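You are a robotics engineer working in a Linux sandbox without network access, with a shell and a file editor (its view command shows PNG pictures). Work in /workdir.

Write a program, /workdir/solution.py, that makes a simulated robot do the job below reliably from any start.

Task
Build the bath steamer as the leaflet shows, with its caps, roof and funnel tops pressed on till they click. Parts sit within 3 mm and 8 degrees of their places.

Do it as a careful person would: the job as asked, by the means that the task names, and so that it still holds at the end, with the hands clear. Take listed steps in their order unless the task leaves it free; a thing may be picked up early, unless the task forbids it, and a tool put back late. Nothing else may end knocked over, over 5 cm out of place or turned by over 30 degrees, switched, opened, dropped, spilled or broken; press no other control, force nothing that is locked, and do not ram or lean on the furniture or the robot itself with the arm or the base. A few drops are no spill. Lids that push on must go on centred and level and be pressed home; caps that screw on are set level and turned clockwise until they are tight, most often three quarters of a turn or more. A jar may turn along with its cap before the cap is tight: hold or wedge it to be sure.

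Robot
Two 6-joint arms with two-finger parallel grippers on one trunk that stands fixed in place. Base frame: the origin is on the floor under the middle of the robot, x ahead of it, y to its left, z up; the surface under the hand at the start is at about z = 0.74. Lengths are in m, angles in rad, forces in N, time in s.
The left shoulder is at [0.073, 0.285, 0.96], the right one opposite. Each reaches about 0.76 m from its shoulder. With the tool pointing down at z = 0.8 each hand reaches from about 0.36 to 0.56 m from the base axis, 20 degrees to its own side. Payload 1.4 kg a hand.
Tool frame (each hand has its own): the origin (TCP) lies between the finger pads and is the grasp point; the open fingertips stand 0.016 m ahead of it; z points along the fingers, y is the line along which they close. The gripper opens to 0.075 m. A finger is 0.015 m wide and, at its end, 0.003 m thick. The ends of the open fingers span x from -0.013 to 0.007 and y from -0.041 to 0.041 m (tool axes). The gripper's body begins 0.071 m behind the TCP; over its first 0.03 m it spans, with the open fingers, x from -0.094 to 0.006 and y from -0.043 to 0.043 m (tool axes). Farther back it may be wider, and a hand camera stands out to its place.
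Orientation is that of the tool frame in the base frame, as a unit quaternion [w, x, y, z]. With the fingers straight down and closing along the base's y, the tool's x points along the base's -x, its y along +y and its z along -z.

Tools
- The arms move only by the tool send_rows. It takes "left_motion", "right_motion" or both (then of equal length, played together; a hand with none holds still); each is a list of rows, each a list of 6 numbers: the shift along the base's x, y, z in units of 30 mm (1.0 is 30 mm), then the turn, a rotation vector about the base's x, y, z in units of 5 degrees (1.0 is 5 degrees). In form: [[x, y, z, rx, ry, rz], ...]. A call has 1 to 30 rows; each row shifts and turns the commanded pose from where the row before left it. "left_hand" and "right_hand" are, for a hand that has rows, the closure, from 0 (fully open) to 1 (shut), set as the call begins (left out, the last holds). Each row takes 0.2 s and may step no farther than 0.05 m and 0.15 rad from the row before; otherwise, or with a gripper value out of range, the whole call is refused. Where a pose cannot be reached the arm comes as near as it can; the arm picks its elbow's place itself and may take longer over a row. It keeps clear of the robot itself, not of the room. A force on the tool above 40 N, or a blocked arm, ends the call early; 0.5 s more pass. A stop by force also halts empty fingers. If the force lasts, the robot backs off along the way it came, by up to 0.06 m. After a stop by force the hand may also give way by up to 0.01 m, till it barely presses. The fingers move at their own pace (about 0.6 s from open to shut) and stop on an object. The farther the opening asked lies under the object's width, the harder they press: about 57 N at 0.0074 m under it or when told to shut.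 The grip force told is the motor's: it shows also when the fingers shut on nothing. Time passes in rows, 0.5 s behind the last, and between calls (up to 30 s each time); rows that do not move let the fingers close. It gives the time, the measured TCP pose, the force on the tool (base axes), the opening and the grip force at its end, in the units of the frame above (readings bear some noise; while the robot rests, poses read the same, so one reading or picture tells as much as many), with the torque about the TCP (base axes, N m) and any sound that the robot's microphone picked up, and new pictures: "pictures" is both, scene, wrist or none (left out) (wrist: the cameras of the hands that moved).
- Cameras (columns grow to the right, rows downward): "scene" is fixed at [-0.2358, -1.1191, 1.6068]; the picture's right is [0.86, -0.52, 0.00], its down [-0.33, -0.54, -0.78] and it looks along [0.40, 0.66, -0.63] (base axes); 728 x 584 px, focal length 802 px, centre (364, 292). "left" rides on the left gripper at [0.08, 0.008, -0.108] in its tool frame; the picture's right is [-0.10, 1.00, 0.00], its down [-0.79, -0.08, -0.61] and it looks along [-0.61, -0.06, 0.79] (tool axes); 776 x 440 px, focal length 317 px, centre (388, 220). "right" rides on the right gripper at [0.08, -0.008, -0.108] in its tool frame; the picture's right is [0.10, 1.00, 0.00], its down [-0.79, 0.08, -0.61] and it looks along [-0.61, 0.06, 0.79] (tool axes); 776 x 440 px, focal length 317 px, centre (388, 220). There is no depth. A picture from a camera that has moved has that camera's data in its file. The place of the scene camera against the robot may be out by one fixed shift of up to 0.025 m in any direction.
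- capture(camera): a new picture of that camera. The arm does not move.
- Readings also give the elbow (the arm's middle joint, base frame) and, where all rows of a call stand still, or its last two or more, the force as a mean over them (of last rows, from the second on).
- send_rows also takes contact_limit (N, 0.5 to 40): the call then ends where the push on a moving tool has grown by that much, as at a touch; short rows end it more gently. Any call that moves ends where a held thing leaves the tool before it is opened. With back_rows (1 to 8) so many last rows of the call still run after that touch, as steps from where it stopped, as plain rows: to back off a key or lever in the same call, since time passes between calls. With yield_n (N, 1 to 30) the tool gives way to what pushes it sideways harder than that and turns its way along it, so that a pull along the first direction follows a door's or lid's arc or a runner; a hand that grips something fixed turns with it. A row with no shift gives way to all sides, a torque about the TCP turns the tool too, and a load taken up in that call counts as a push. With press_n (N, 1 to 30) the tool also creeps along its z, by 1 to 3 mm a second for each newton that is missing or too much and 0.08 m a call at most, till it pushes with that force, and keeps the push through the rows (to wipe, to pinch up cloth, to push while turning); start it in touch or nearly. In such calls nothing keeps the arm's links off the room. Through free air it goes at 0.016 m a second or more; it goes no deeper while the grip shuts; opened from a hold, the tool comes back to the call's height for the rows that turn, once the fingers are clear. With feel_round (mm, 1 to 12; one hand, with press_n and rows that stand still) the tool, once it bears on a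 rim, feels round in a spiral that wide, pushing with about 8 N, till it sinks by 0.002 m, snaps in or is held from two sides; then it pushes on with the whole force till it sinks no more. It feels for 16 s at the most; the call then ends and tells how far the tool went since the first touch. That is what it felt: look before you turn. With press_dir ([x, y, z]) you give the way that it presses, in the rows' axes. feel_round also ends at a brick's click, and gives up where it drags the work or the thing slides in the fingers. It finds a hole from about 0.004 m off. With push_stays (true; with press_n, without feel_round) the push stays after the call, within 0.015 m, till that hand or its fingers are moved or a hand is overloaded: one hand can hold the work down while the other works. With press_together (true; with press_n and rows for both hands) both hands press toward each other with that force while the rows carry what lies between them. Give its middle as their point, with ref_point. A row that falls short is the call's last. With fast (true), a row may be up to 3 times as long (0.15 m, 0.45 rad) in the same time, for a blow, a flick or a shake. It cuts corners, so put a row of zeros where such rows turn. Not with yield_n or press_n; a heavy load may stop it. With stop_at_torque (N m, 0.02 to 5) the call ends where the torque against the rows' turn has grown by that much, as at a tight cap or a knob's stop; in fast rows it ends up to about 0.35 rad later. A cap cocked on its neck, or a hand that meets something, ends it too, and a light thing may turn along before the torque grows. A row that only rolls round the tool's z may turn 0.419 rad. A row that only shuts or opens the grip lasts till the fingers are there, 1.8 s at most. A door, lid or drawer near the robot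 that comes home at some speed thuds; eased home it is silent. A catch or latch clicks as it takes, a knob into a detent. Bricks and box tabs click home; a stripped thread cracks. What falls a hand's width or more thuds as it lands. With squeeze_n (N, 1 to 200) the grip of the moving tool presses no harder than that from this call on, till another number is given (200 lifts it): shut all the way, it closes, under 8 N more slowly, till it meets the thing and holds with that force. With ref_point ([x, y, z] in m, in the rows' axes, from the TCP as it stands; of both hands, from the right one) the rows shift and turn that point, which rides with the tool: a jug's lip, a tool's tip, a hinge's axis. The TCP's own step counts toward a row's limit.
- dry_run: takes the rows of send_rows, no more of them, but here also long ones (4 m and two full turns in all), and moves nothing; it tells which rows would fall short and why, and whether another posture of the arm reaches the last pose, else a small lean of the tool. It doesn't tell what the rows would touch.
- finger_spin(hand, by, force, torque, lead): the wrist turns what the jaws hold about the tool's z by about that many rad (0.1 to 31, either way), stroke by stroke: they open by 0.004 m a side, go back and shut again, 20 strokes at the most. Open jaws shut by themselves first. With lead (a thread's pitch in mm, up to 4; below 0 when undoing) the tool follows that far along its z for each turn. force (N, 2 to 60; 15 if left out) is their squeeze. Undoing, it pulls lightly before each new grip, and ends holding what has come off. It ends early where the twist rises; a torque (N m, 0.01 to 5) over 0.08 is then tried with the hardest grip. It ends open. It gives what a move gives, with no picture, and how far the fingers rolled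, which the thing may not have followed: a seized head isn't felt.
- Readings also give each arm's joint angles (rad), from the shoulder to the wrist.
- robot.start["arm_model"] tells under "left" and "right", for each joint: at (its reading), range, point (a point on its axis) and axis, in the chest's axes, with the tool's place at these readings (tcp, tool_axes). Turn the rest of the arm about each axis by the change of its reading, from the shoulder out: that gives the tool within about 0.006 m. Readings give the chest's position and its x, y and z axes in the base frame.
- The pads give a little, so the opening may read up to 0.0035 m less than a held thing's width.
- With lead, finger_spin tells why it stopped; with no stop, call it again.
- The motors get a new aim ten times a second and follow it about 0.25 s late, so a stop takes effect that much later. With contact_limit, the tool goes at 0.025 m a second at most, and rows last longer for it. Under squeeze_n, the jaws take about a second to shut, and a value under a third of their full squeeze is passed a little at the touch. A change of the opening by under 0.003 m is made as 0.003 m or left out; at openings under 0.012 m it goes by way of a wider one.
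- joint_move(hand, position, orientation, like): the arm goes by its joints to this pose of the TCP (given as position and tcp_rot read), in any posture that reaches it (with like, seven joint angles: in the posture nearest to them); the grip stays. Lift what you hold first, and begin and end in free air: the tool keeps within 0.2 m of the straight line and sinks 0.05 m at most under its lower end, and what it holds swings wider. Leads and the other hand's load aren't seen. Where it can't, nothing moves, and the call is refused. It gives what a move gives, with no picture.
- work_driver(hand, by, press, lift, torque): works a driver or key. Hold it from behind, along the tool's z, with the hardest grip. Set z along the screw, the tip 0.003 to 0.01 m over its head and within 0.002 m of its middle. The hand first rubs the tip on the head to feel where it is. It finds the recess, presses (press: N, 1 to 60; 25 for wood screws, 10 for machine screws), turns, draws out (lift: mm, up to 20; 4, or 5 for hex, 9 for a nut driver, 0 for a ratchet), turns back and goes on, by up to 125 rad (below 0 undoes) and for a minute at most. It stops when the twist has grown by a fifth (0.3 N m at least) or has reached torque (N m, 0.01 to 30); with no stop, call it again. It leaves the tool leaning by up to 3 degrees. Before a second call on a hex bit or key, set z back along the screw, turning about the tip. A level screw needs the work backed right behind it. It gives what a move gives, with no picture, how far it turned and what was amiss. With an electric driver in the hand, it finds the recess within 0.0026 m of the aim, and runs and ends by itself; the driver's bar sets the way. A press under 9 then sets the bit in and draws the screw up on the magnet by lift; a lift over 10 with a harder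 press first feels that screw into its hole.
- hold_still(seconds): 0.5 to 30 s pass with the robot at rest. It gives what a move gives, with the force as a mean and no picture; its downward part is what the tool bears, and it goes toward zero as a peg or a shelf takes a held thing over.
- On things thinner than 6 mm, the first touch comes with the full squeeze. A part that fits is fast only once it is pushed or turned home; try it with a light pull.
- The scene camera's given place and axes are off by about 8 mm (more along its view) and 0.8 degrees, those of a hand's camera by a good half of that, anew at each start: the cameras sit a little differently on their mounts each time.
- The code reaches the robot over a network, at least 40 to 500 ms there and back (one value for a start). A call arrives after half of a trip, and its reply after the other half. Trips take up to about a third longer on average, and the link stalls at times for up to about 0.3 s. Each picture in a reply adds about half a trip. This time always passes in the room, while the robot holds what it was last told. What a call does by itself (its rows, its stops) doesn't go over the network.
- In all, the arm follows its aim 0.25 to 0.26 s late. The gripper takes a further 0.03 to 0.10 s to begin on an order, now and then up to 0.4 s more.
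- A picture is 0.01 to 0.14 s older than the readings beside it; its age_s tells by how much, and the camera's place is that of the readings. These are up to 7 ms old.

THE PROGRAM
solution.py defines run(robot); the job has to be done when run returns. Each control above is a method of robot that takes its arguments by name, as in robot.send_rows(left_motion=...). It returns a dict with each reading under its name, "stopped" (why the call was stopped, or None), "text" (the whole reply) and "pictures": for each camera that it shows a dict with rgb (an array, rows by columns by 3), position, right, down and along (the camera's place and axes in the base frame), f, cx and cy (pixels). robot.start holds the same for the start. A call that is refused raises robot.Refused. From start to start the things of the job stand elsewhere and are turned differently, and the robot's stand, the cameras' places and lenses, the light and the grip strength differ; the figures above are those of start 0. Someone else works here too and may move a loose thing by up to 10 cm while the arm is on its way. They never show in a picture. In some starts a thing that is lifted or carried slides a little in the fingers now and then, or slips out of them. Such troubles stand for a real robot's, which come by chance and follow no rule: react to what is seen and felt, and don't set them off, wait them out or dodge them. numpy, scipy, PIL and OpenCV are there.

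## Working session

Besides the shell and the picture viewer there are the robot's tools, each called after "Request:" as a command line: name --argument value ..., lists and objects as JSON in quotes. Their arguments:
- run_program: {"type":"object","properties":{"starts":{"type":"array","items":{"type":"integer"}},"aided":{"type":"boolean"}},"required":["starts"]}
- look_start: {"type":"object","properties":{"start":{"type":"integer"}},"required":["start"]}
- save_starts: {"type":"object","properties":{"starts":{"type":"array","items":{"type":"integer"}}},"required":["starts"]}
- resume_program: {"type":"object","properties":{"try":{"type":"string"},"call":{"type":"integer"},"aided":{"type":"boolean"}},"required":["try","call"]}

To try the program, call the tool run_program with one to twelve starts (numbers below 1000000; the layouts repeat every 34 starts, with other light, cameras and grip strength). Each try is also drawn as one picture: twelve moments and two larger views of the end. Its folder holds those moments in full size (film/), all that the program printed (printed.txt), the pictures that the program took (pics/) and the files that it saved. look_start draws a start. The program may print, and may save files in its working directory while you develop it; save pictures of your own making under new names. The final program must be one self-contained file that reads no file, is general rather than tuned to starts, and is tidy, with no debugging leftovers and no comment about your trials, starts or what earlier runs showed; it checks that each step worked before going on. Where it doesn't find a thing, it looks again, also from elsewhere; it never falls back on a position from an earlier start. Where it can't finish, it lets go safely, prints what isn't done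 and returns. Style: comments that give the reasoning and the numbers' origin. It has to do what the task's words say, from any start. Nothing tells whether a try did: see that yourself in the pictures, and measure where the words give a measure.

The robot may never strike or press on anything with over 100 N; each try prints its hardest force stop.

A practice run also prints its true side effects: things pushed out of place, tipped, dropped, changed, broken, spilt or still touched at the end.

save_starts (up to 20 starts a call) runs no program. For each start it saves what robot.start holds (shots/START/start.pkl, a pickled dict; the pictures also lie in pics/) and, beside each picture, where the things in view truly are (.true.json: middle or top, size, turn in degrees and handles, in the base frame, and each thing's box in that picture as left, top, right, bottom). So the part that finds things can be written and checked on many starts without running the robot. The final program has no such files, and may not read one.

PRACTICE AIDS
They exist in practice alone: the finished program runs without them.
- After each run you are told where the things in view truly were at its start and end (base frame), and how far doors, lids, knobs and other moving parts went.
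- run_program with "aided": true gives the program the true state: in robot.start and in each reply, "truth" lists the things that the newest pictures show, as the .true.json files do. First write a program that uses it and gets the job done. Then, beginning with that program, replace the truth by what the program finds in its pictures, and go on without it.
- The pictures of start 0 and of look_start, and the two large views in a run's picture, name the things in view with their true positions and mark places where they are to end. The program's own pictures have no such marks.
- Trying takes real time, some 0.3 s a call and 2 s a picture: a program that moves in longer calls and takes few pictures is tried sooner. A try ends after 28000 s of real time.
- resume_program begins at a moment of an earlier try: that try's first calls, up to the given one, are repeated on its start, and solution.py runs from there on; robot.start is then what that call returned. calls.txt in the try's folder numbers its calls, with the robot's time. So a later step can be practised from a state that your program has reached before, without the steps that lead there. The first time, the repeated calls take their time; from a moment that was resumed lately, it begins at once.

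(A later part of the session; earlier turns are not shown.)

```bash
cd /workdir && cat src/d_world.py; cat rep.py; sed -n 1,60p src/b_models.py
```

```text
# ---------------------------------------------------------------- where things are

KIT = ("hull", "deck", "saloon", "wheel", "roof", "wheelhouse", "mast", "sailor", "captain", "lifebuoy",
       *2 * ("red ring", "blue ring", "white ring", "funnel top", "cap"))
SLABS = ("hull", "deck", "saloon")
FOUND, ABSENT = 0.5, 0.3       # share of its outline that a picture shows of a thing that is there, or isn't


def lever(arm):
    """Turns a rigid body's step at one point into its step at that point plus arm."""
    out = np.eye(6)
    out[:3, 3:] = np.cross(np.eye(3), arm).T
    return out


class Thing:
    def __init__(self, kind, slot):
        self.kind, self.solids, self.slot = kind, SHAPES[kind], slot
        self.frame = None      # None while it is not found or is in a hand
        self.seat = None       # its step in the leaflet, once it is on the steamer
        self.berth = None      # and then its pose in the hull's frame
        self.last = None       # where it was when it went missing
        self.doubts = 0        # pictures in a row that should have shown it and didn't
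        self.glimpses = 0      # pictures that showed it since, but too poorly to go by
        self.searches = 0      # made for it in vain
        self.askew = False     # whether it may lean on something
        self.votes = 0.0       # for its lying this way round

    def __repr__(self):
        return self.kind


class World:
    """A Kalman filter over the poses of all things and the errors of both arms.

    An arm's readings are off by degrees, but repeatably so. Its 24 numbers are
    offsets of its joints, of its base and of its tool, which leave about 0.5 mm
    and 0.2 degrees unexplained, and that rest, which fades as the arm moves on.
    """
    ARM_SPREAD = np.r_[np.array([1.2, 1.2, 1.2, 2.0, 2.0, 3.0]) * DEG,
                       [8 * MM] * 3, [0.8 * DEG] * 3, [2.5 * MM] * 3, [0.3 * DEG] * 3,
                       [0.7 * MM] * 3, [0.2 * DEG] * 3]
    PIVOT = (0.27, 0.0, 0.0)       # from the shoulder to where the readings err least

    def __init__(self):
        self.slots = {"left": slice(0, 24), "right": slice(24, 48)}
        self.errors = {side: np.zeros(24) for side in SIDES}
        self.looked = {side: np.eye(4) for side in SIDES}
        self.tables = {side: [] for side in SIDES}
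        self.things = [Thing(kind, slice(48 + 6 * i, 54 + 6 * i)) for i, kind in enumerate(KIT)]
        self.hull = self.things[0]
        self.failed = []       # (side, tool pose) of tries that went wrong
        self.start_over()

    def start_over(self):
        """Keep the estimates but forget how sure they were."""
        self.spread = np.diag(np.r_[self.ARM_SPREAD, self.ARM_SPREAD, np.zeros(6 * len(KIT))] ** 2)
        self.bare = np.zeros(len(CELLS))      # for each cell, the votes for its being table less those against
        for thing in self.known():
            self.put(thing, thing.frame)

    def known(self, but=None):
        return [thing for thing in self.things if thing.frame is not None and thing is not but]

    def bodies(self, but=None):
        return [(thing.solids, thing.frame) for thing in self.known(but)]

    def steamer(self):
        return [thing for thing in self.known() if thing.seat or thing is self.hull]

    def tabletop(self, clouds=()):
        """The cells where bare table was seen or these points lie, and gaps of up to 12 cm between them."""
        table = cv2.morphologyEx(np.uint8(self.bare.reshape(GRID) > 0), cv2.MORPH_OPEN, np.ones((3, 3)))
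        for points in clouds:
            table[cell_of(points)] = 1
        return cv2.morphologyEx(table, cv2.MORPH_CLOSE, np.ones((13, 13)))

    def offsets(self, side):
        """An arm's errors as joint angles, a pose before the arm and a pose behind it."""
        joints, base, own, rest = self.errors[side].reshape(4, 6)
        pivot = pose(shoulder(side) + self.PIVOT)
        return joints, nudged(pivot, base) @ inv(pivot), nudged(pose(), own + rest)

    def tool(self, side, read):
        """The true pose of a tool that reads so, and its slopes by the arm's errors."""
        joints, before, behind = self.offsets(side)
        tool, places, axes = chain(side, joints_for(side, read) + joints)
        own = np.kron(np.eye(2), tool[:3, :3])
        return before @ tool @ behind, np.c_[np.c_[np.cross(axes, tool[:3, 3] - places), axes].T,
                                             lever(tool[:3, 3] - shoulder(side) - self.PIVOT), own, own]

    def joints(self, side, tools):
        """What the joints read when the tool truly has these poses."""
        joints, before, behind = self.offsets(side)
        return joints_for(side, inv(before) @ tools @ inv(behind)) - joints

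    def leeway(self, side, tools):
        """How far, in rad, the tightest joint is from the end of its range, as read or in truth."""
        joints = np.array([self.joints(side, tools), joints_for(side, tools)])
        return np.minimum(joints - LOWEST, HIGHEST - joints).min((0, -1))

    def reading(self, side, tool):
        return chain(side, self.joints(side, tool))[0]

    def put(self, thing, frame):
        """Set a thing's pose anew, or with None take it off the map. The hull takes its parts along."""
        thing.frame, thing.doubts, thing.votes = frame, 0, 0.0
        self.spread[thing.slot] = self.spread[:, thing.slot] = 0
        if frame is not None and thing.seat:
            follows = lever(frame[:3, 3] - self.hull.frame[:3, 3])
            self.spread[thing.slot] = follows @ self.spread[self.hull.slot]
            self.spread[:, thing.slot] = self.spread[:, self.hull.slot] @ follows.T
        if frame is not None:
            self.spread[thing.slot, thing.slot] += inv(freedom(thing))
        for part in self.things:
            if part.seat and thing is self.hull:
                self.put(part, None if frame is None else frame @ part.berth)

    def lose(self, thing):
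        log("lost", thing)  #DEV
        thing.last = thing.frame
        self.put(thing, None)

    def loosen(self, things, prior):
        """Allow that these things have moved as one body."""
        ways = np.zeros((len(self.spread), 6))
        for thing in things:
            ways[thing.slot] = lever(thing.frame[:3, 3] - things[0].frame[:3, 3])
        self.spread += ways @ inv(prior) @ ways.T

    def arrive(self, side, read):
        step = gap(read, self.looked[side])
        kept = 0.97 * np.exp(-norm(step[:3]) / 0.15 - norm(step[3:]) / 0.5)
        rest = slice(self.slots[side].stop - 6, self.slots[side].stop)
        self.looked[side] = read
        self.errors[side][-6:] *= kept
        self.spread[rest] *= kept
        self.spread[:, rest] *= kept
        self.distrust(side, np.sqrt(1 - kept ** 2))

    def distrust(self, side, times):
        rest = slice(self.slots[side].stop - 6, self.slots[side].stop)
        self.spread[rest, rest] += np.diag((times * self.ARM_SPREAD[-6:]) ** 2)

    def update(self, slopes, info, pull):
        """Take in a measurement of slopes @ state, given in information form."""
        shared = self.spread @ slopes.T
        # No fit is truer than the shapes are, about 0.15 mm.
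        gain = shared @ inv(np.eye(6) + info @ (slopes @ shared + inv(belief(0.15, 0.1))))
        step = gain @ pull
        self.spread -= gain @ info @ shared.T
        self.spread = (self.spread + self.spread.T) / 2
        for side in SIDES:
            self.errors[side] += step[self.slots[side]]
        for thing in self.known():
            thing.frame = nudged(thing.frame, step[thing.slot])


def rests(kind):
    """The poses in which a part can lie on the table, its upright one first."""
    over, aside, along = rot((np.pi, 0, 0)), rot((np.pi / 2, 0, 0)), rot((0, np.pi / 2, 0))
    falls = {**dict.fromkeys(("deck", "hull", "wheel"), ()), "saloon": (aside,),
             **dict.fromkeys(("roof", "cap", "wheelhouse"), (over, along)),
             "funnel top": (over, along, rot((0, 81 * DEG, 0))),       # its lip props it up by 9 degrees
             "mast": [along @ rot(UP * roll * DEG) for roll in (-100, -60, -20, 20, 60, 100)]}.get(kind, (along,))
    corners = np.concatenate([solid.corners for solid in SHAPES[kind] if not solid.hollow])
    return [pose((0, 0, -(corners @ turn[2]).min()), turn) for turn in (np.eye(3), *falls)]


def freedom(thing):
    """What is known of a thing just from its being in its seat or on the table.
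    The wheel and a lying mast also roll, and the mast may rest on its tip or not."""
    axle = thing.frame[:3, 1 if thing.kind == "wheel" else 2]
    rolls = thing.kind in ("wheel", "mast") and abs(axle[2]) < 0.5
    rocks = 10 if rolls and thing.kind == "mast" else 1
    axes = np.c_[np.cross(axle, UP), axle, UP] if rolls else np.eye(3)
    if thing.seat:
        return belief(0.6, (0.3, 8 if rolls else 0.3, 1 if thing.kind in ("wheel", *SLABS) else 5), axes)
    if thing.askew:
        return belief((30, 30, 6), 15)
    return belief((30, 30, 0.3 * rocks ** 0.5), (0.3 * rocks, 8 if rolls else 0.3, 15), axes)


class Look:
    """One picture from a hand, and what it tells about the world."""

    def __init__(self, world, side, shot, mount):
        self.world, self.side, self.mount = world, side, mount
        picture, self.read, self.opening = shot
        world.arrive(side, self.read)
        self.view = View(picture, world.tool(side, self.read)[0] @ mount, world.tables[side])
        self.load, self.shares, self.seen = [], {}, set()
        self.aim()
        self.vote_on_table()
        self.view.tabletop = world.tabletop()

    def aim(self):
        self.tool, self.slopes = self.world.tool(self.side, self.read)
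        self.view.frame = self.tool @ self.mount

    def vote_on_table(self):
        """Floor, walls and leaflet are pale. Where their red is burnt out, they turn as green as the table."""
        view = self.view
        pixels, burnt = view.project(CELLS), view.rgb[..., 0] > 245
        shown = np.flatnonzero(view.shows(pixels) & (norm(view.local(CELLS), axis=1) < 0.75))
        pale = np.maximum(view.colours[..., WHITE] + view.colours[..., TAN], burnt) * self.unexplained()
        for odds, vote in ((view.colours[..., TABLE] * ~burnt, 1), (pale, -0.5)):
            odds = cv2.erode(cv2.blur(odds, (3, 3)), np.ones((3, 3)))
            self.world.bare[shown] += vote * (odds[tuple(pixels[shown, ::-1].round().astype(int).T)] > 0.7)

    def others(self, thing=None):
        return (gripper_bodies(self.side, self.opening, self.tool) + self.world.bodies(thing) + [(SHELF, np.eye(4))]
                + [(solids, self.tool @ place) for solids, place in self.load])

    def exposed(self, thing):
        """How much of a thing's outline (0 to 1) nothing should hide."""
        body = [(thing.solids, thing.frame)]
        corners = apply(thing.frame, np.concatenate([solid.corners for solid in thing.solids]))
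        within = self.view.shows(self.view.project(corners), 4).mean()
        if not within or norm(self.view.local(thing.frame[:3, 3])) > 0.6:
            return 0.0
        alone, among = (self.view.outline(body, others, 5.0) for others in ([], self.others(thing)))
        return within * len(among[0]) / max(len(alone[0]), 8)

    def relation(self, thing):
        """Slopes of a thing's pose against the camera by the filter's state."""
        slopes = np.zeros((6, len(self.world.spread)))
        slopes[:, thing.slot] = np.eye(6)
        slopes[:, self.world.slots[self.side]] = -lever(thing.frame[:3, 3] - self.tool[:3, 3]) @ self.slopes
        return slopes

    def match(self, thing, span=0, reaches=(5, 3, 2), again=True):
        """Fit a thing near where it is believed to be; gives the fit and its pull."""
        slopes = self.relation(thing)
        prior = inv(slopes @ self.world.spread @ slopes.T + inv(belief((3, 3, 0.3), (0.3, 0.3, 3))))
        fit = self.view.fit([(thing.solids, np.eye(4))], thing.frame, self.others(thing), prior, span, reaches)
        # The pole fits however the mast is turned, so its pennant is looked for all round.
        turn = (again and thing.kind == "mast" and fit.share > ABSENT
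                and self.view.pennant(fit.frame, self.others(thing)))
        if turn:
            log("TURNED", turn / DEG)  #DEV
            thing.frame = thing.frame @ upright(0, 0, turn + yaw_of(inv(thing.frame) @ fit.frame), 0)
            self.world.loosen([thing], belief(0.01, (0.01, 0.01, 10), thing.frame[:3, :3]))
            return self.match(thing, span, reaches, False)
        return fit, (fit.info + prior) @ gap(fit.frame, thing.frame)

    def accept(self, thing, fit, pull):
        slopes = self.relation(thing)
        step = gap(fit.frame, thing.frame)
        spread = slopes @ self.world.spread @ slopes.T + inv(belief(0.4, (0.5, 0.5, 30)))
        as_known, if_moved = (pull @ inv(fit.info + inv(spread + more)) @ pull
                              for more in (0, inv(belief((9, 9, 0.1), 0.1))))
        if if_moved - as_known > 16:
            # Four spreads off: the thing has been shifted, or the arm errs more than usual here.
            self.world.loosen(self.world.steamer() if thing is self.world.hull else [thing], 10 * freedom(thing))
            self.world.distrust(self.side, norm(step[:3]) / (2 * MM))
            log("shifted", thing, step * K6)  #DEV
        self.world.update(slopes, fit.info, pull)
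        self.seen.add(thing)
        thing.doubts = 0
        self.aim()

    def tell_ends(self, deck, frame):
        """Only holes and studs tell the deck's ends apart, so every picture gets a vote."""
        turn = upright(2 * deck.solids[0].centre[0], 0, np.pi, 0)
        others = self.others(deck) + [(deck.solids[:1], frame)]
        deck.votes += np.subtract(*(self.view.support([(deck.solids[1:], f)], others) for f in (frame, frame @ turn)))
        log("deck votes", deck.votes)  #DEV
        if deck.votes < 0:
            deck.frame, deck.votes = deck.frame @ turn, -deck.votes

    def follow(self):
        """Measure every known thing that is in view."""
        for thing in self.world.known():
            exposed = self.exposed(thing)
            if exposed < (0.08 if thing.kind in SLABS else 0.4):
                continue
            fit, pull = self.match(thing)
            if fit.share < 0.7:
                fit, pull = max((fit, pull), self.match(thing, 24, (8, 5, 3, 2), False), key=lambda m: m[0].share)
            note(self, thing, fit, exposed)  #DEV
            self.shares[thing] = fit.share
            if fit.share > FOUND:
                self.accept(thing, fit, pull)
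                if thing.kind == "deck" and not thing.seat:
                    self.tell_ends(thing, fit.frame)
            elif (fit.share < ABSENT and fit.support < 0 and norm(self.view.local(thing.frame[:3, 3])) < 0.42
                  and exposed > (0.2 if thing is self.world.hull else 0.65)):
                thing.doubts += 1

    def best_share(self, things):
        """How well the best seen of these things was found; 1 if none of them could be in view."""
        return max((self.shares[thing] for thing in things if thing in self.shares), default=1)

    def unexplained(self, floors=()):
        """The pixels that show no known solid, other than these."""
        mask = np.ones(self.view.size[::-1], np.uint8)
        shapes = [(solid, apply(frame, solid.corners)) for solids, frame in self.others() for solid in solids]
        for solid, corners in sorted(shapes, key=lambda shape: shape[1][:, 2].max()):
            if self.view.local(corners)[:, 2].min() > 5 * MM:
                outline = cv2.convexHull(self.view.project(corners).round().astype(np.int32))
                cv2.fillConvexPoly(mask, outline, int(solid in floors))
        return cv2.erode(mask, np.ones((5, 5)))

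    def patches(self, colours, free):
        """Convex outlines of the patches that these colours make. White bands cut the lifebuoy's orange in four."""
        mask = np.uint8(self.view.colours[..., colours].sum(2) > 0.5) * free
        for operation, size in ((cv2.MORPH_OPEN, 3), (cv2.MORPH_CLOSE, 15 if ORANGE in colours else 5)):
            mask = cv2.morphologyEx(mask, operation, np.ones((size, size)))
        contours = cv2.findContours(mask, cv2.RETR_LIST, cv2.CHAIN_APPROX_SIMPLE)[0]
        return [cv2.convexHull(contour).astype(np.float32) for contour in contours]

    def floor_under(self, pixel, height):
        """The level on which something lies that is seen at this pixel, that high over its foot."""
        eye, ray = self.view.frame[:3, 3] - UP * height, self.view.rays(pixel)
        depth, _, _, normal = cast([(t.solids[:1], t.frame) for t in self.world.known() if t.kind in SLABS], eye, ray)
        return eye[2] + depth[0] * ray[0, 2] if depth[0] < np.inf and normal[0, 2] > 0.9 else TABLE_Z

    def guesses(self, kind, colours, free, fallen):
        """Poses in which a part would make one of the patches of these colours, best first."""
        view, found = self.view, []
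        corners = np.concatenate([solid.corners for solid in SHAPES[kind] if solid.colour in colours])
        middle = (corners.min(0) + corners.max(0)) / 2
        for patch in self.patches(colours, free):
            area, centre = moments(patch)
            local = view.local(view.ground(centre, TABLE_Z + 0.015)[0])
            width = np.sqrt(area) * local[2] / view.f
            if area < 60 or norm(local) > 0.55 or not 0.1 < width / np.ptp(corners, axis=0).max() < 1.6:
                continue
            for number, rest in enumerate(rests(kind)[:None if fallen else 1]):
                tries, height = [], apply(rest, middle)[2]
                floor = self.floor_under(centre, height) if fallen else TABLE_Z
                for yaw in np.arange(0, 1 if kind in ROUND and abs(rest[2, 2]) > 0.9 else 360, 10) * DEG:
                    frame = upright(*view.ground(centre, floor + height)[0, :2], yaw, floor) @ rest
                    for _ in range(3):
                        shape = cv2.convexHull(view.project(apply(frame, corners)).astype(np.float32))
                        own, own_centre = moments(shape)
                        frame = shifted(frame, np.subtract(*view.ground([centre, own_centre], floor + height)))
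                    both = cv2.intersectConvexConvex(patch, shape)[0]
                    tries.append((both / (area + own - both), frame))
                found += [(*t, number) for t in peaks(tries)[:4]]
        return sorted(found, key=lambda t: -t[0])[:8]

    def overlays(self, thing, free, tabletop):
        """Poses, near its last one if it has any, in which a long thing seen from above covers most of its
        colour and least of the table's. This also finds one that is half hidden or runs into the leaflet."""
        near, reach, lies = (self.tool, 0.3, 1) if thing.last is None else (thing.last, 0.12, None)
        solids = [solid for solid in thing.solids if solid.colour == thing.solids[0].colour]
        low, high = np.percentile(np.concatenate([solid.corners for solid in solids]), (0, 100), 0)
        cell = (high - low).max() / 60
        steps = np.arange(-reach - 40 * cell, reach + 40 * cell, cell)
        found = []
        for number, rest in enumerate(rests(thing.kind)[:lies]):
            level = TABLE_Z + apply(rest, solids[0].centre)[2]
            spots = box(*(near[i, 3] + steps for i in (0, 1)), [level]).reshape(len(steps), -1, 3)
            own, table = (cv2.remap(self.view.colours[..., colour] * free, self.view.project(spots).astype(np.float32),
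                                    None, cv2.INTER_LINEAR) for colour in (solids[0].colour, TABLE))
            tries, allowed = [], tabletop[cell_of(spots)].T
            for yaw in np.arange(0, 360, 5) * DEG:
                frame = upright(0, 0, yaw) @ rest
                frame[:2, 3] -= apply(frame, (low + high) / 2)[:2]
                plan = np.zeros((81, 81), np.float32)
                for solid in solids:
                    corners = apply(frame, solid.corners)[:, 1::-1] / cell + 40
                    cv2.fillConvexPoly(plan, cv2.convexHull(corners.round().astype(np.int32)), 1)
                rim = cv2.dilate(plan, np.ones((9, 9))) - plan
                right, bare, spilt, clear = (cv2.filter2D(colour, -1, part, borderType=cv2.BORDER_CONSTANT) / plan.sum()
                                             for part in (plan, rim) for colour in (own, table))
                good, bad = right * (1 + clear), bare + spilt
                at = np.unravel_index((good * allowed - bad).argmax(), own.shape)
                tries.append((good[at] / (good[at] + bad[at] + 0.15), shifted(frame, spots[at] * (1, 1, 0))))
            found += [(*t, number) for t in peaks(tries)[:2]]
        return found

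    def discover(self, wanted, astray, least):
        """Look for missing things in whatever the known ones don't explain. One that has gone
        astray may also have fallen over, and only a near and open view can tell how it lies."""
        world, self.view.tabletop = self.world, np.ones(GRID)
        for thing in wanted:
            dropped = astray and thing.last is not None and thing.kind not in SLABS      # perhaps onto a slab
            colours = [solid.colour for solid in thing.solids]
            floors = [SHAPES[kind][0] for kind in SLABS if dropped and SHAPES[kind][0].colour != colours[0]]
            free = self.unexplained(floors)
            table = world.tabletop([apply(frame, cloud(other.kind)) for other, frame in (
                (thing, thing.last), (world.hull, world.hull.frame)) if frame is not None])
            tries, guesses = [], self.guesses(thing.kind, colours[:1], free, astray)
            if thing.kind in ("sailor", "captain"):       # from above, the hat hides most of the coat
                guesses += self.guesses(thing.kind, colours, free, False)
            if thing.kind in (*SLABS, "mast") and least < 0.6:      # slow, so not on the first, strict pass
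                guesses += self.overlays(thing, free, table)
            for overlap, frame, rest in guesses:
                if astray and table[cell_of(apply(frame, cloud(thing.kind)))].mean() < 0.5:
                    continue
                world.put(thing, frame)
                fit, pull = self.match(thing, 0, (10, 6, 3, 2))
                if fit.share * overlap ** 0.5 > least:       # an upright part is likelier than a fallen one
                    tries.append((fit.support * fit.share * overlap * (0.8 if rest else 1), thing.frame, fit, pull))
                note(self, thing, fit, -overlap)  #DEV
                world.put(thing, None)
            if not tries:
                continue
            _, frame, fit, pull = max(tries, key=lambda t: t[0])
            world.put(thing, frame)
            if astray and thing.glimpses < 3 and (norm(self.view.local(frame[:3, 3])) > 0.37
                                                  or self.exposed(thing) < (0.5 if thing is world.hull else 0.85)):
                world.put(thing, None)
                thing.last, thing.glimpses = fit.frame, thing.glimpses + 1
                log("glimpse", thing, fit.share, frame[:3, 3] * 1e3, frame[2, 2])  #DEV
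            else:
                thing.last, thing.glimpses = None, 0
                log("found", thing, fit.share, frame[:3, 3] * 1e3, frame[2, 2])  #DEV
                self.accept(thing, fit, pull)


def peaks(tries):
    """Of (overlap, pose) pairs round a full turn, those that overlap well and better than their neighbours."""
    beside = [max(tries[i - 1][0], tries[(i + 1) % len(tries)][0]) for i in range(len(tries))]
    return sorted((t for t, other in zip(tries, beside) if t[0] >= max(other, 0.55)), key=lambda t: -t[0])


def moments(polygon):
    """Area and centre of a polygon."""
    m = cv2.moments(polygon)
    return m["m00"], np.array([m["m10"], m["m01"]]) / (m["m00"] + 1e-9)
from dev import *
from PIL import Image
def world_at(d,call):
    cs=sorted(f for f in glob.glob(d+'/c[0-9]*.pkl') if int(f[-8:-4])<=call); c=pickle.load(open(cs[-1],'rb'))
    W=World(); restore(W,c); return W,c
def pic_calls(d):
    out={}; n=0
    for l in open(d+'/calls.txt'):
        pass
    S=pickle.load(open(d+'/sent.pkl','rb'))
    js=[(f,json.load(open(f))) for f in sorted(glob.glob(d+'/pics/*.json')) if 'true' not in f and 'scene' not in f]
    k=0
    for s in S:
        if s['opt'].get('pictures')=='wrist':
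            p=(s['read']@MOUNTS[s['side']])[:3,3]
            for j in range(k,len(js)):
                if s['side'] in js[j][0] and norm(np.array(js[j][1]['position'])-p)<6e-3:
                    out[s['n']]=(js[j][0],js[j][1],s); k=j+1; break
    return out
def look_at(W,c,P,call):
    f,j,s=P[call]; pic=dict(j); pic['rgb']=np.array(Image.open(f[:-5]+'.png').convert('RGB'))
    return Look(W,s['side'],(pic,s['read'],s['w']),c['arms'][s['side']][0])
def thing(W,k,i=0): return [t for t in W.things if t.kind==k][i]


# ---------------------------------------------------------------- the kit
# All sizes are in mm and were measured by fitting these shapes to close-up
# pictures. A part's origin is the middle of its foot (the wheel's, of its axle;
# the deck's, between its holes), and x points to the bow.

MAIN_DECK = 36.0
PINS, PIN_TOP = (-53.1, -3.1), 132.8                    # aft, fore
POST_X, POST_Y, POST_TOP = -151.2, 38.0, 52.9
SOCKETS, SOCKET_TOP = ((133.3, 0.0), (92.1, 23.0), (92.1, -23.0)), 45.1    # bow, port, starboard
AFT_STUD, FORE_STUD = (-63.1, 6.1, 26.9), (67.0, 7.9, 19.5)               # x, radius, top


def mouth(radius, z, colour, x=0.0, y=0.0):
    return Solid(lathe([(radius, z - 0.1), (radius, z + 0.1)], x, y), colour, hollow=True)


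def hull_shape():
    side = np.array([(-116.9, 48.6), (77.2, 48.6), (111.8, 41.7), (141.3, 26.0), (162.8, 5.4)])
    plan = np.r_[side, side * (1, -1)]
    solids = [Solid(rounded([(x, y, z) for x, y in plan for z in (32.0, MAIN_DECK - 1.2)], 1.2), TAN),
              Solid([(x, y, 30.8) for x, y in plan] + [(0.93 * x - 4, 0.85 * y, 0) for x, y in plan],
                    BLUE, vague=True)]
    for s in (-1, 1):
        solids.append(Solid(rounded(box((-161.8, -115.1), (s * 28.4, s * 47.7), (20.2, 28.3)), 2), BLUE))
        for k in (-1, 1):      # the two prongs of a post, with a slot of 7 mm between
            solids.append(Solid([(POST_X + k * r * np.cos(a), s * POST_Y + r * np.sin(a), z)
                                 for r, z in ((7.9, 30.3), (7.9, POST_TOP - 1), (6.9, POST_TOP))
                                 for a in np.linspace(-1, 1, 11) * np.arccos(3.5 / r)], BLUE))
    for x in PINS:
        solids.append(Solid(lathe([(3.9, MAIN_DECK), (3.9, PIN_TOP - 2), (2.4, PIN_TOP)], x), WHITE))
    for x, y in SOCKETS:
        solids += [Solid(lathe([(13.7, MAIN_DECK), (13.7, SOCKET_TOP)], x, y), TAN),
                   mouth(10.6, SOCKET_TOP, TAN, x, y)]
    return solids


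def wheel_shape():
    solids = [Solid(box((3, 27.5), (-20, 20), (-1, 1)) @ rot((0, (k + 0.5) * np.pi / 4, 0)), RED)
              for k in range(8)]
    for radius, start, end, colour in ((18.9, 20, 22.1, RED), (4.3, 22.1, 28.9, YELLOW), (2.8, 28.9, 44.8, YELLOW)):
        solids += [Solid(lathe([(radius, s * start), (radius, s * end)])[:, [0, 2, 1]], colour) for s in (-1, 1)]
    return solids


def slab_shape(ends, half_width, height, hole, colour, studs=()):
    return ([Solid(box(ends, (-half_width, half_width), (0, height)), colour)]
            + [mouth(hole, z, colour, x) for x in (-25, 25) for z in (0, height)]
            + [Solid(lathe([(r, height), (r, top - 1.5), (r - 1.5, top)], x), colour) for x, r, top in studs])


def ring_shape(colour):
    return [Solid(lathe([(12.3, 0), (12.3, 15.3), (11.8, 15.8)]), colour),
            mouth(4.9, 15.8, colour), mouth(4.9, 0, colour)]


def figure_shape(coat, hat):
    head = [(8.4 * np.cos(a), 35.5 + 8.4 * np.sin(a)) for a in np.linspace(-1, 0.7, 6)]
    return [Solid(lathe([(8.7, 0), (9.7, 1), (9.7, 23.4), (6.4, 29.8)]), coat), Solid(lathe(head), TAN),
```

```bash
cd /workdir && cat src/c_view.py; cat src/y_dev.py; cat resume.py
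```

```text
# ---------------------------------------------------------------- pictures

# Colours as log(R/G), log(B/G) and log brightness, each less the table's, which
# takes out exposure and cast. Per colour, measured on the parts: the mean, the
# direction (degrees) in which light and shade spread its tint, and the spread
# along that direction, across it and in brightness.
PAINTS = np.array([
    (0.00, 0.00, -0.05, -70, 0.035, 0.014, 0.25),      # TABLE
    (0.64, -0.08, -0.52, -5, 0.130, 0.060, 0.30),      # RED
    (-0.17, 0.33, -0.40, -52, 0.090, 0.035, 0.28),     # BLUE
    (0.16, -0.60, -0.15, -83, 0.130, 0.035, 0.25),     # YELLOW
    (-0.29, -0.31, -0.32, 42, 0.080, 0.040, 0.25),     # GREEN
    (0.07, 0.02, 0.12, -70, 0.045, 0.018, 0.20),       # WHITE
    (0.08, -0.03, -0.85, -70, 0.045, 0.025, 0.17),     # BLACK
    (0.42, -0.36, -0.22, -62, 0.100, 0.035, 0.25),     # ORANGE
    (0.17, -0.14, 0.03, -55, 0.040, 0.018, 0.20),      # TAN
    (0.09, -0.02, -0.60, -70, 0.045, 0.020, 0.20)])    # GREY
GAMMA = 2.2
# The table as a grid of 1 cm cells.
CELL, CORNER, GRID = 0.01, np.array([-0.2, -1.0]), (130, 180)
CELLS = box(*(CORNER[i] + CELL * np.arange(GRID[i]) for i in (0, 1)), [TABLE_Z])


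def cell_of(points):
    return tuple(((points[..., :2] - CORNER) / CELL).round().astype(int).clip(0, np.subtract(GRID, 1)).T)


def tints(rgb):
    red, green, blue = np.moveaxis(np.log(rgb + 10), -1, 0)
    return np.stack([red - green, blue - green, (red + green + blue) / 3], -1)


class View:
    """One picture with the pose of its camera (x right, y down, z along).
    tables gathers the table's tint in all of that camera's pictures."""

    def __init__(self, picture, frame, tables):
        self.frame, self.f = frame, picture["f"]
        self.centre = np.array([picture["cx"], picture["cy"]]) - 0.5
        # A lens blurs in linear light, so only there does an edge stay in its place.
        self.light = cv2.GaussianBlur((picture["rgb"].astype(np.float32) / 255) ** GAMMA, (0, 0), 0.8)
        self.rgb = 255 * self.light ** (1 / GAMMA)
        self.size = np.array(self.rgb.shape[1::-1])
        # A camera's cast is steady to about 0.01; a tint far off that is something else's, such as a glaring deck's.
        tables.append(self.table_tint())
        usual = np.median(tables, 0)
        self.table = tables[-1] if norm((tables[-1] - usual)[:2]) < 0.045 else usual
        self.colours = self.odds(self.rgb)
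        self.tabletop = np.ones(GRID, np.uint8)

    def rays(self, pixels):
        flat = (np.reshape(pixels, (-1, 2)) - self.centre) / self.f
        return np.c_[flat, np.ones(len(flat))] @ self.frame[:3, :3].T

    def local(self, points):
        return (points - self.frame[:3, 3]) @ self.frame[:3, :3]

    def project(self, points):
        local = self.local(points)
        return local[..., :2] / np.maximum(local[..., 2:], 5 * MM) * self.f + self.centre

    def ground(self, pixels, z=TABLE_Z):
        rays, eye = self.rays(pixels), self.frame[:3, 3]
        return eye + rays * ((z - eye[2]) / np.minimum(rays[:, 2], -1e-3))[:, None]

    def shows(self, pixels, margin=0):
        return ((pixels >= margin) & (pixels <= self.size - 1 - margin)).all(-1)

    def table_tint(self):
        """The commonest tint on the table's plane, greener ones counting for more."""
        pixels = box(range(0, self.size[0], 4), range(0, self.size[1], 4), [0])[:, :2].astype(int)
        spots = self.ground(pixels)
        tint = tints(self.rgb[pixels[:, 1], pixels[:, 0]])
        pink = tint[:, 0] + 0.35 * tint[:, 1]
        weight = np.exp(-pink / 0.035) * (pink > -0.17) * np.exp(2 * tint[:, 2])
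        weight *= 0.01 + ((abs(spots[:, 0] - 0.5) < 0.3) & (abs(spots[:, 1] + 0.15) < 0.6))
        counts, reds, blues = np.histogram2d(*tint[:, :2].T, 80, [(-0.4, 0.4), (-0.5, 0.3)], weights=weight)
        i, j = np.unravel_index(cv2.GaussianBlur(counts, (0, 0), 1.5).argmax(), counts.shape)
        return np.median(tint[np.hypot(tint[:, 0] - reds[i] - 0.005, tint[:, 1] - blues[j] - 0.005) < 0.04], 0)

    def odds(self, rgb):
        """For each RGB value the probability of each colour."""
        tint = (tints(rgb) - self.table)[..., None, :] - PAINTS[:, :3].astype(np.float32)
        cos, sin = np.cos(PAINTS[:, 3] * DEG), np.sin(PAINTS[:, 3] * DEG)
        far = (((tint[..., 0] * cos + tint[..., 1] * sin) / PAINTS[:, 4]) ** 2
               + ((tint[..., 1] * cos - tint[..., 0] * sin) / PAINTS[:, 5]) ** 2
               + (tint[..., 2] / PAINTS[:, 6]) ** 2)
        like = (1 + far / 6) ** -4 / PAINTS[:, 4:].prod(1) ** 0.5
        like /= like.sum(-1, keepdims=True)
        like[..., BLACK] = like[..., GREY] = like[..., BLACK] + like[..., GREY]    # too alike to tell
        return like.astype(np.float32)

    def outline(self, bodies, others, spacing=3.0):
        """Points on the edges of the bodies that this camera should see."""
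        eye = self.frame[:3, 3]
        found, number = [], itertools.count()
        for solids, frame in bodies:
            start = apply(inv(frame), eye)
            for solid, index in zip(solids, number):
                facing = solid.sides[..., :3] @ start + solid.sides[..., 3] > 0
                ends = apply(frame, solid.edges[(facing[:, 0] != facing[:, 1]) | (facing.all(1) & solid.sharp)])
                ends = ends[(self.local(ends)[..., 2] > 0.015).all(1) & self.shows(self.project(ends)).any(1)]
                if solid.vague or not len(ends):
                    continue
                seen = self.project(ends)
                way = seen[:, 1] - seen[:, 0]
                length = norm(way, axis=1) + 1e-9
                run = np.cumsum(length)
                marks = np.arange(spacing / 2, run[-1], max(spacing, run[-1] / 400))
                on = np.searchsorted(run, marks)
                share = ((run[on] - marks) / length[on])[:, None]
                across = way[on, ::-1] * (1, -1) / length[on, None]
                inside = self.project(apply(frame, solid.corners.mean(0)))
                across *= np.sign(((seen[on, 0] - inside) * across).sum(1) + 1e-9)[:, None]
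                found.append(np.c_[ends[on, 0] * share + ends[on, 1] * (1 - share), across, np.full(len(on), index)])
        found = np.concatenate(found) if found else np.zeros((0, 6))
        found = found[self.shows(self.project(found[:, :3]), 4)]
        points, across, index = found[:, :3], found[:, 3:5], found[:, 5]
        probes = self.project(points) + across * np.array([-2.0, -0.7, 0.7, 2.5])[:, None, None]
        depth, which, colour, normal = (a.reshape(4, len(points), *a.shape[1:]) for a in
                                        cast(list(bodies) + list(others), eye, self.rays(probes)))
        # Beyond the table there are walls and the leaflet, all of them pale.
        colour[(colour == TABLE) & (self.tabletop[cell_of(self.ground(probes[3]))] == 0)] = WHITE
        bare = (which[1] == index) & ((depth[2] > self.local(points)[:, 2] - 2 * MM) | (which[2] == index))
        # Where one colour meets itself, only shading shows the edge: tops are
        # brighter than walls, and walls brighter than holes.
        light = normal[..., 2] + normal.any(-1)
        same = colour[1] == colour[2]
        dark = np.isin(colour[1:3], (BLACK, GREY)).all(0)
        keep = (bare & ~dark & (colour[0] == colour[1]) & (colour[2] == colour[3])
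                & (~same | ((abs(light[1] - light[2]) > 0.6) & (which[2] >= 0))))
        return points[keep], across[keep], colour[1, keep], colour[2, keep], np.sign(light[2] - light[1])[keep]

    def trace(self, outline, reach):
        """Where the picture shows each outline point's edge, and how surely (0 to 1)."""
        points, across, inner, outer, brighter = outline
        steps = np.arange(-reach - 3, reach + 3.1, 0.5)
        start = self.project(points)
        line = (start[:, None] + steps[:, None] * across[:, None]).astype(np.float32)
        aside = (across[:, None, ::-1] * (1, -1)).astype(np.float32)
        light = sum(cv2.remap(self.light, line + k * aside, None, cv2.INTER_CUBIC,
                              borderMode=cv2.BORDER_REPLICATE) for k in (-1, 0, 1)).clip(0.003) / 3
        rgb = 255 * light ** (1 / GAMMA)
        rows = np.arange(len(points))
        odds = self.odds(rgb)
        odds[..., ORANGE] += odds[..., WHITE]      # the lifebuoy has white bands
        odds[..., WHITE] += 0.7 * odds[..., GREY]  # and white looks grey in deep shade
        own, other = odds[rows, :, inner], odds[rows, :, outer]
        same = (inner == outer)[:, None]
        change = (light[:, 2:] - light[:, :-2])[:, 4:-4]
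        grey = change.mean(2)
        # Brightness counts little beside tint, as shadows change it too.
        contrast = np.where(same, (0.5 * grey * brighter[:, None]).clip(0),
                            np.hypot(norm(change - grey[..., None], axis=2), 0.5 * grey))
        before, peak, after = contrast[:, :-2], contrast[:, 1:-1], contrast[:, 2:]
        within = (own[:, :-12] + own[:, 2:-10]) / 2
        beyond = (other[:, 12:] + other[:, 10:-2]) / 2
        fits = np.where(same, 0.6 * beyond * within.clip(0.4), within * (0.75 * beyond + 0.25 * (1 - own[:, 12:])))
        # Glare and shade can change a colour past knowing, but the step across
        # the edge still goes the right way.
        tint = tints(rgb) * (1, 1, 0.35)
        step, due = tint[:, 11:-1] - tint[:, 1:-11], (PAINTS[outer] - PAINTS[inner])[:, None, :3] * (1, 1, 0.35)
        agrees = (step * due).sum(2) / (norm(step, axis=2) * norm(due, axis=2) + 1e-3)
        fits = np.maximum(fits, 0.5 * agrees.clip(0) ** 2)
        levels = peak * (rgb.mean(2) / light.mean(2))[:, 6:-6] / GAMMA
        sure = np.sqrt(fits.clip(0)) * levels ** 2 / (levels ** 2 + 4) * ((peak >= before) & (peak > after))
        best = (sure * levels ** 0.25 * np.exp(-0.5 * (steps[6:-6] / reach) ** 2)).argmax(1)
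        before, peak, after = before[rows, best], peak[rows, best], after[rows, best]
        offset = steps[6 + best] + 0.25 * ((after - before) / (2 * peak - before - after + 1e-9)).clip(-1, 1)
        return start + across * offset[:, None], sure[rows, best] * (sure[rows, best] > 0.15)

    def support(self, bodies, others):
        """The number of outline points that the picture bears out, less what chance gives."""
        outline = self.outline(bodies, others)
        if not len(outline[0]):
            return 0.0
        seen, sure = self.trace(outline, 2)
        return (sure * (norm(seen - self.project(outline[0]), axis=1) < 1.3) - 0.25).sum()

    def pennant(self, frame, others):
        """The turn about its pole that lays a mast's pennant on the picture's red;
        0 unless that explains 25 pixels more than now, and twice as many."""
        yaws, cell = np.arange(0, 360, 4) * DEG, 2.0
        cloth = box(np.arange(-32, -5, cell), [0], np.arange(74, 93, cell)) * MM
        cloth = cloth[(cloth @ SHAPES["mast"][2].planes[:, :3].T + SHAPES["mast"][2].planes[:, 3]).max(1) < 0]
        frames = frame @ np.array([upright(0, 0, yaw, 0) for yaw in yaws])
        points, eye = np.array([apply(turned, cloth) for turned in frames]), self.frame[:3, 3]
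        depth, _, behind, _ = cast(others + [(SHAPES["mast"][:2], frame)], eye, (points - eye).reshape(-1, 3))
        pixels, away = self.project(points), self.local(points)[..., 2].clip(0.02)
        telling = ((depth > 1) & (behind != RED)).reshape(len(yaws), -1) & self.shows(pixels)
        area = abs(((points - eye) * frames[:, None, :3, 1]).sum(2)) * (cell * MM * self.f) ** 2 / away ** 3
        red = cv2.remap(self.colours[..., RED], pixels.astype(np.float32), None, cv2.INTER_LINEAR)
        score = ((red - 0.35) * area * telling).sum(1) * (telling.mean(1) > 0.6)
        # What shows of a half hidden pennant would pass for a whole one that is turned, so all its red counts.
        now = score[0] if telling[0].mean() > 0.6 else (red * area * telling)[0].sum()
        return yaws[score.argmax()] * (score.max() > max(2 * now, now + 25, 12))

    def slide(self, outline, span):
        """The shift in pixels that best lays an outline on the picture's colours."""
        points, across, inner, outer, _ = (a[outline[2] != outline[3]][::1 + len(a) // 300] for a in outline)
        steps = np.arange(-span, span + 1, 2)
        shifts = box(steps, steps, [0])[:, :2]
        score = -0.05 * (norm(shifts, axis=1) / span) ** 2
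        odds = []
        for side, colour in ((-2.5, inner), (3, outer), (3, inner)):
            at = (self.project(points) + side * across + shifts[:, None]).round().astype(int).clip(0, self.size - 1)
            odds.append(self.colours[at[..., 1], at[..., 0], colour])
        score += (odds[0] * (odds[1] + 0.5 * (1 - odds[2]))).sum(1) / max(len(points), 1)
        return shifts[score.argmax()]

    def fit(self, bodies, frame, others, prior, span=0, reaches=(6, 3, 2)):
        """Move the bodies, given in a frame, until their edges lie on the picture's.

        prior is the information matrix of that frame as given; span is how many
        pixels off it may be. Gives the new frame, the share of the outline that
        was found, the information that the picture itself holds, and the number
        of edge points that it bears out, less what chance gives.
        """
        now = frame
        for reach in ([None] if span else []) + list(reaches):
            outline = self.outline([(solids, now @ place) for solids, place in bodies], others)
            points, across = outline[:2]
            if len(points) < 8:
                return Fit(frame, 0.0, np.zeros((6, 6)), 0)
            if reach is None:
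                seen, sure = self.project(points) + self.slide(outline, span), np.full(len(points), 2 / len(points))
            else:
                seen, sure = self.trace(outline, reach)
            own = apply(inv(now), points)
            for slack in (np.inf,) * 3 if reach is None else np.geomspace(reach, max(0.5, reach / 6), 5):
                points = apply(now, own)
                miss = ((seen - self.project(points)) * across).sum(1)
                local = self.local(points)
                pull = np.c_[across, -(across * local[:, :2]).sum(1) / local[:, 2]] * self.f / local[:, 2:]
                pull = pull @ self.frame[:3, :3].T
                slopes = np.c_[pull, np.cross(points - now[:3, 3], pull)]
                # Each point counts as good to 1 px only, since neighbours err alike.
                weight = sure / (1 + (miss / slack) ** 2)
                info = slopes.T * weight @ slopes
                now = nudged(now, np.linalg.solve(info + prior, slopes.T * weight @ miss - prior @ gap(now, frame)))
        hits = sure / (1 + (miss / 1.3) ** 4)
        plain = outline[2] != outline[3]
        self.last = (self.project(points), seen, sure, miss, across, outline)  #DEV
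        return Fit(now, hits[plain].sum() / max(plain.sum(), 8), info, (hits - 0.3).sum())


Fit = collections.namedtuple("Fit", "frame share info support")


def belief(shift, turn, axes=np.eye(3)):
    """Information matrix from spreads in mm and degrees along the given axes."""
    spread = np.r_[np.ones(3) * shift * MM, np.ones(3) * turn * DEG]
    axes = np.kron(np.eye(2), axes)
    return axes / spread ** 2 @ axes.T

import pickle, time
K6=np.r_[[1e3]*3,[57.3]*3]
np.set_printoptions(precision=1,suppress=True,linewidth=200)
CALLS=[0]; SENT=[]; LOGS=[]; NPIC=[0]; QUIET=[False]
def log(*a):
    s=' '.join(('%.2f'%x if isinstance(x,float) else str(x)) for x in a)
    if QUIET[0]:
        with open('log.txt','a') as f: f.write(s+'\n')
    else: print(s)
def note(look,thing,fit,x):
    if hasattr(look.view,'last'): look.__dict__.setdefault('notes',[]).append((thing.kind,fit,x,look.view.last))
def sent(arm,batch,options):
    r=arm.reply
    SENT.append(dict(side=arm.side,cmd=batch[-1],read=arm.read,F=arm.force,T=r[arm.side+'_torque'],w=arm.opening,text=r['text'],n=CALLS[0],opt={k:v for k,v in options.items() if 'motion' not in k}))
    extra={k:v for k,v in r.items() if not k.startswith(('left','right','chest')) and k not in('text','pictures','clock','truth','stops so far') and not k.startswith('stopped') and v}
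    if 'out of reach' in r['text']: log('  !',CALLS[0],[l for l in r['text'].split('\n') if 'out of reach' in l][0][55:250])
    if extra: log('  !',CALLS[0],extra)
def drawlook(look,s=2):
    im=cv2.resize(look.view.rgb[:,:,::-1].clip(0,255).astype('u1'),None,fx=s,fy=s,interpolation=cv2.INTER_CUBIC)
    for kind,fit,x,last in getattr(look,'notes',[]):
        if x<0 and fit.share<.4: continue
        for a,b,su,m in zip(*last[:4]):
            cv2.circle(im,tuple(((a+.5)*s).astype(int).tolist()),1,(0,255,0) if su>.2 and abs(m)<1 else (0,0,255) if su>.2 else (255,0,255),-1)
    im=im[::-1,::-1].copy()
    for kind,fit,x,last in getattr(look,'notes',[]):
        if x>0 or fit.share>.4: cv2.putText(im,'%s %.2f'%(kind,fit.share),tuple(((look.view.size-last[0].max(0))*s).astype(int).tolist()),0,.5,(255,255,255),1)
    return im
def shown(look):
    cv2.imwrite('l%04d.jpg'%CALLS[0],drawlook(look))
    bad=['%s:%.2f'%(a,f.share) for a,f,x,_ in getattr(look,'notes',[]) if x>0 and f.share<.55]
    if bad: log('  look',CALLS[0],*bad)
class Counted:
    def __init__(s,r): s.r=r; s.start=r.start; s.Refused=r.Refused
    def __getattr__(s,k):
        def f(**a):
            out=getattr(s.r,k)(**a); CALLS[0]+=1; return out
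        return f
def tilts_of(p): return [round(np.arctan2(-T[2,0],-T[2,2])/DEG) for T in (p.pick,p.place)] if p.cost<np.inf else ''
def state(job):
    w=job.world
    return dict(errors=w.errors,spread=w.spread,bare=w.bare,looked=w.looked,failed=w.failed,things=[(t.frame,None if t.seat is None else [s is t.seat for s in STEPS].index(True),t.last,t.berth,t.votes) for t in w.things],
      arms={s:(a.mount,a.command,a.trim,a.hold,a.width,a.held and w.things.index(a.held)) for s,a in job.arms.items()},busy=job.arm.side,calls=CALLS[0])
def checkpoint(job):
    pickle.dump(state(job),open('c%04d.pkl'%CALLS[0],'wb'))
    if CALLS[0]>LIMIT[0]: raise SystemExit
def restore(w,c,job=None):
    w.errors,w.spread,w.bare,w.looked,w.failed=c['errors'],c['spread'],c['bare']*1.0,c['looked'],c['failed']
    for t,(f,s,l,b,v) in zip(w.things,c['things']): t.frame,t.seat,t.last,t.berth,t.votes=f,None if s is None else STEPS[s],l,b,v
    if job:
        for s,a in job.arms.items():
            a.mount,a.command,a.trim,a.hold,a.width,h=c['arms'][s]; a.shot=None; a.held=h and w.things[h]
        job.arm=job.arms[c['busy']]; CALLS[0]=c['calls']
RESUME=None
LIMIT=[1200]
_run=run
def run(robot):
    QUIET[0]=True; t=time.time()
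    if RESUME:
        import base64,zlib
        Job.survey=lambda job:restore(job.world,pickle.loads(zlib.decompress(base64.b64decode(RESUME))),job)
    try: _run(Counted(robot))
    except SystemExit: print('limit')
    finally:
        pickle.dump(SENT,open('sent.pkl','wb')); log('real',time.time()-t,'cpu',time.process_time(),'calls',CALLS[0])
import sys,zlib,base64,os,pickle,numpy as np
os.system('python3 /workdir/build.py '+' '.join(sys.argv[2:]))
s=open('/workdir/solution.py').read()
open('/workdir/solution.py','w').write(s.replace('RESUME=None','RESUME=%r'%base64.b64encode(zlib.compress(open(sys.argv[1],'rb').read()))))
```

Request:
save_starts --starts '[325]'

```text
shots/325: start.pkl, pics/000_scene.true.json, pics/000_right.true.json, pics/000_left.true.json
```

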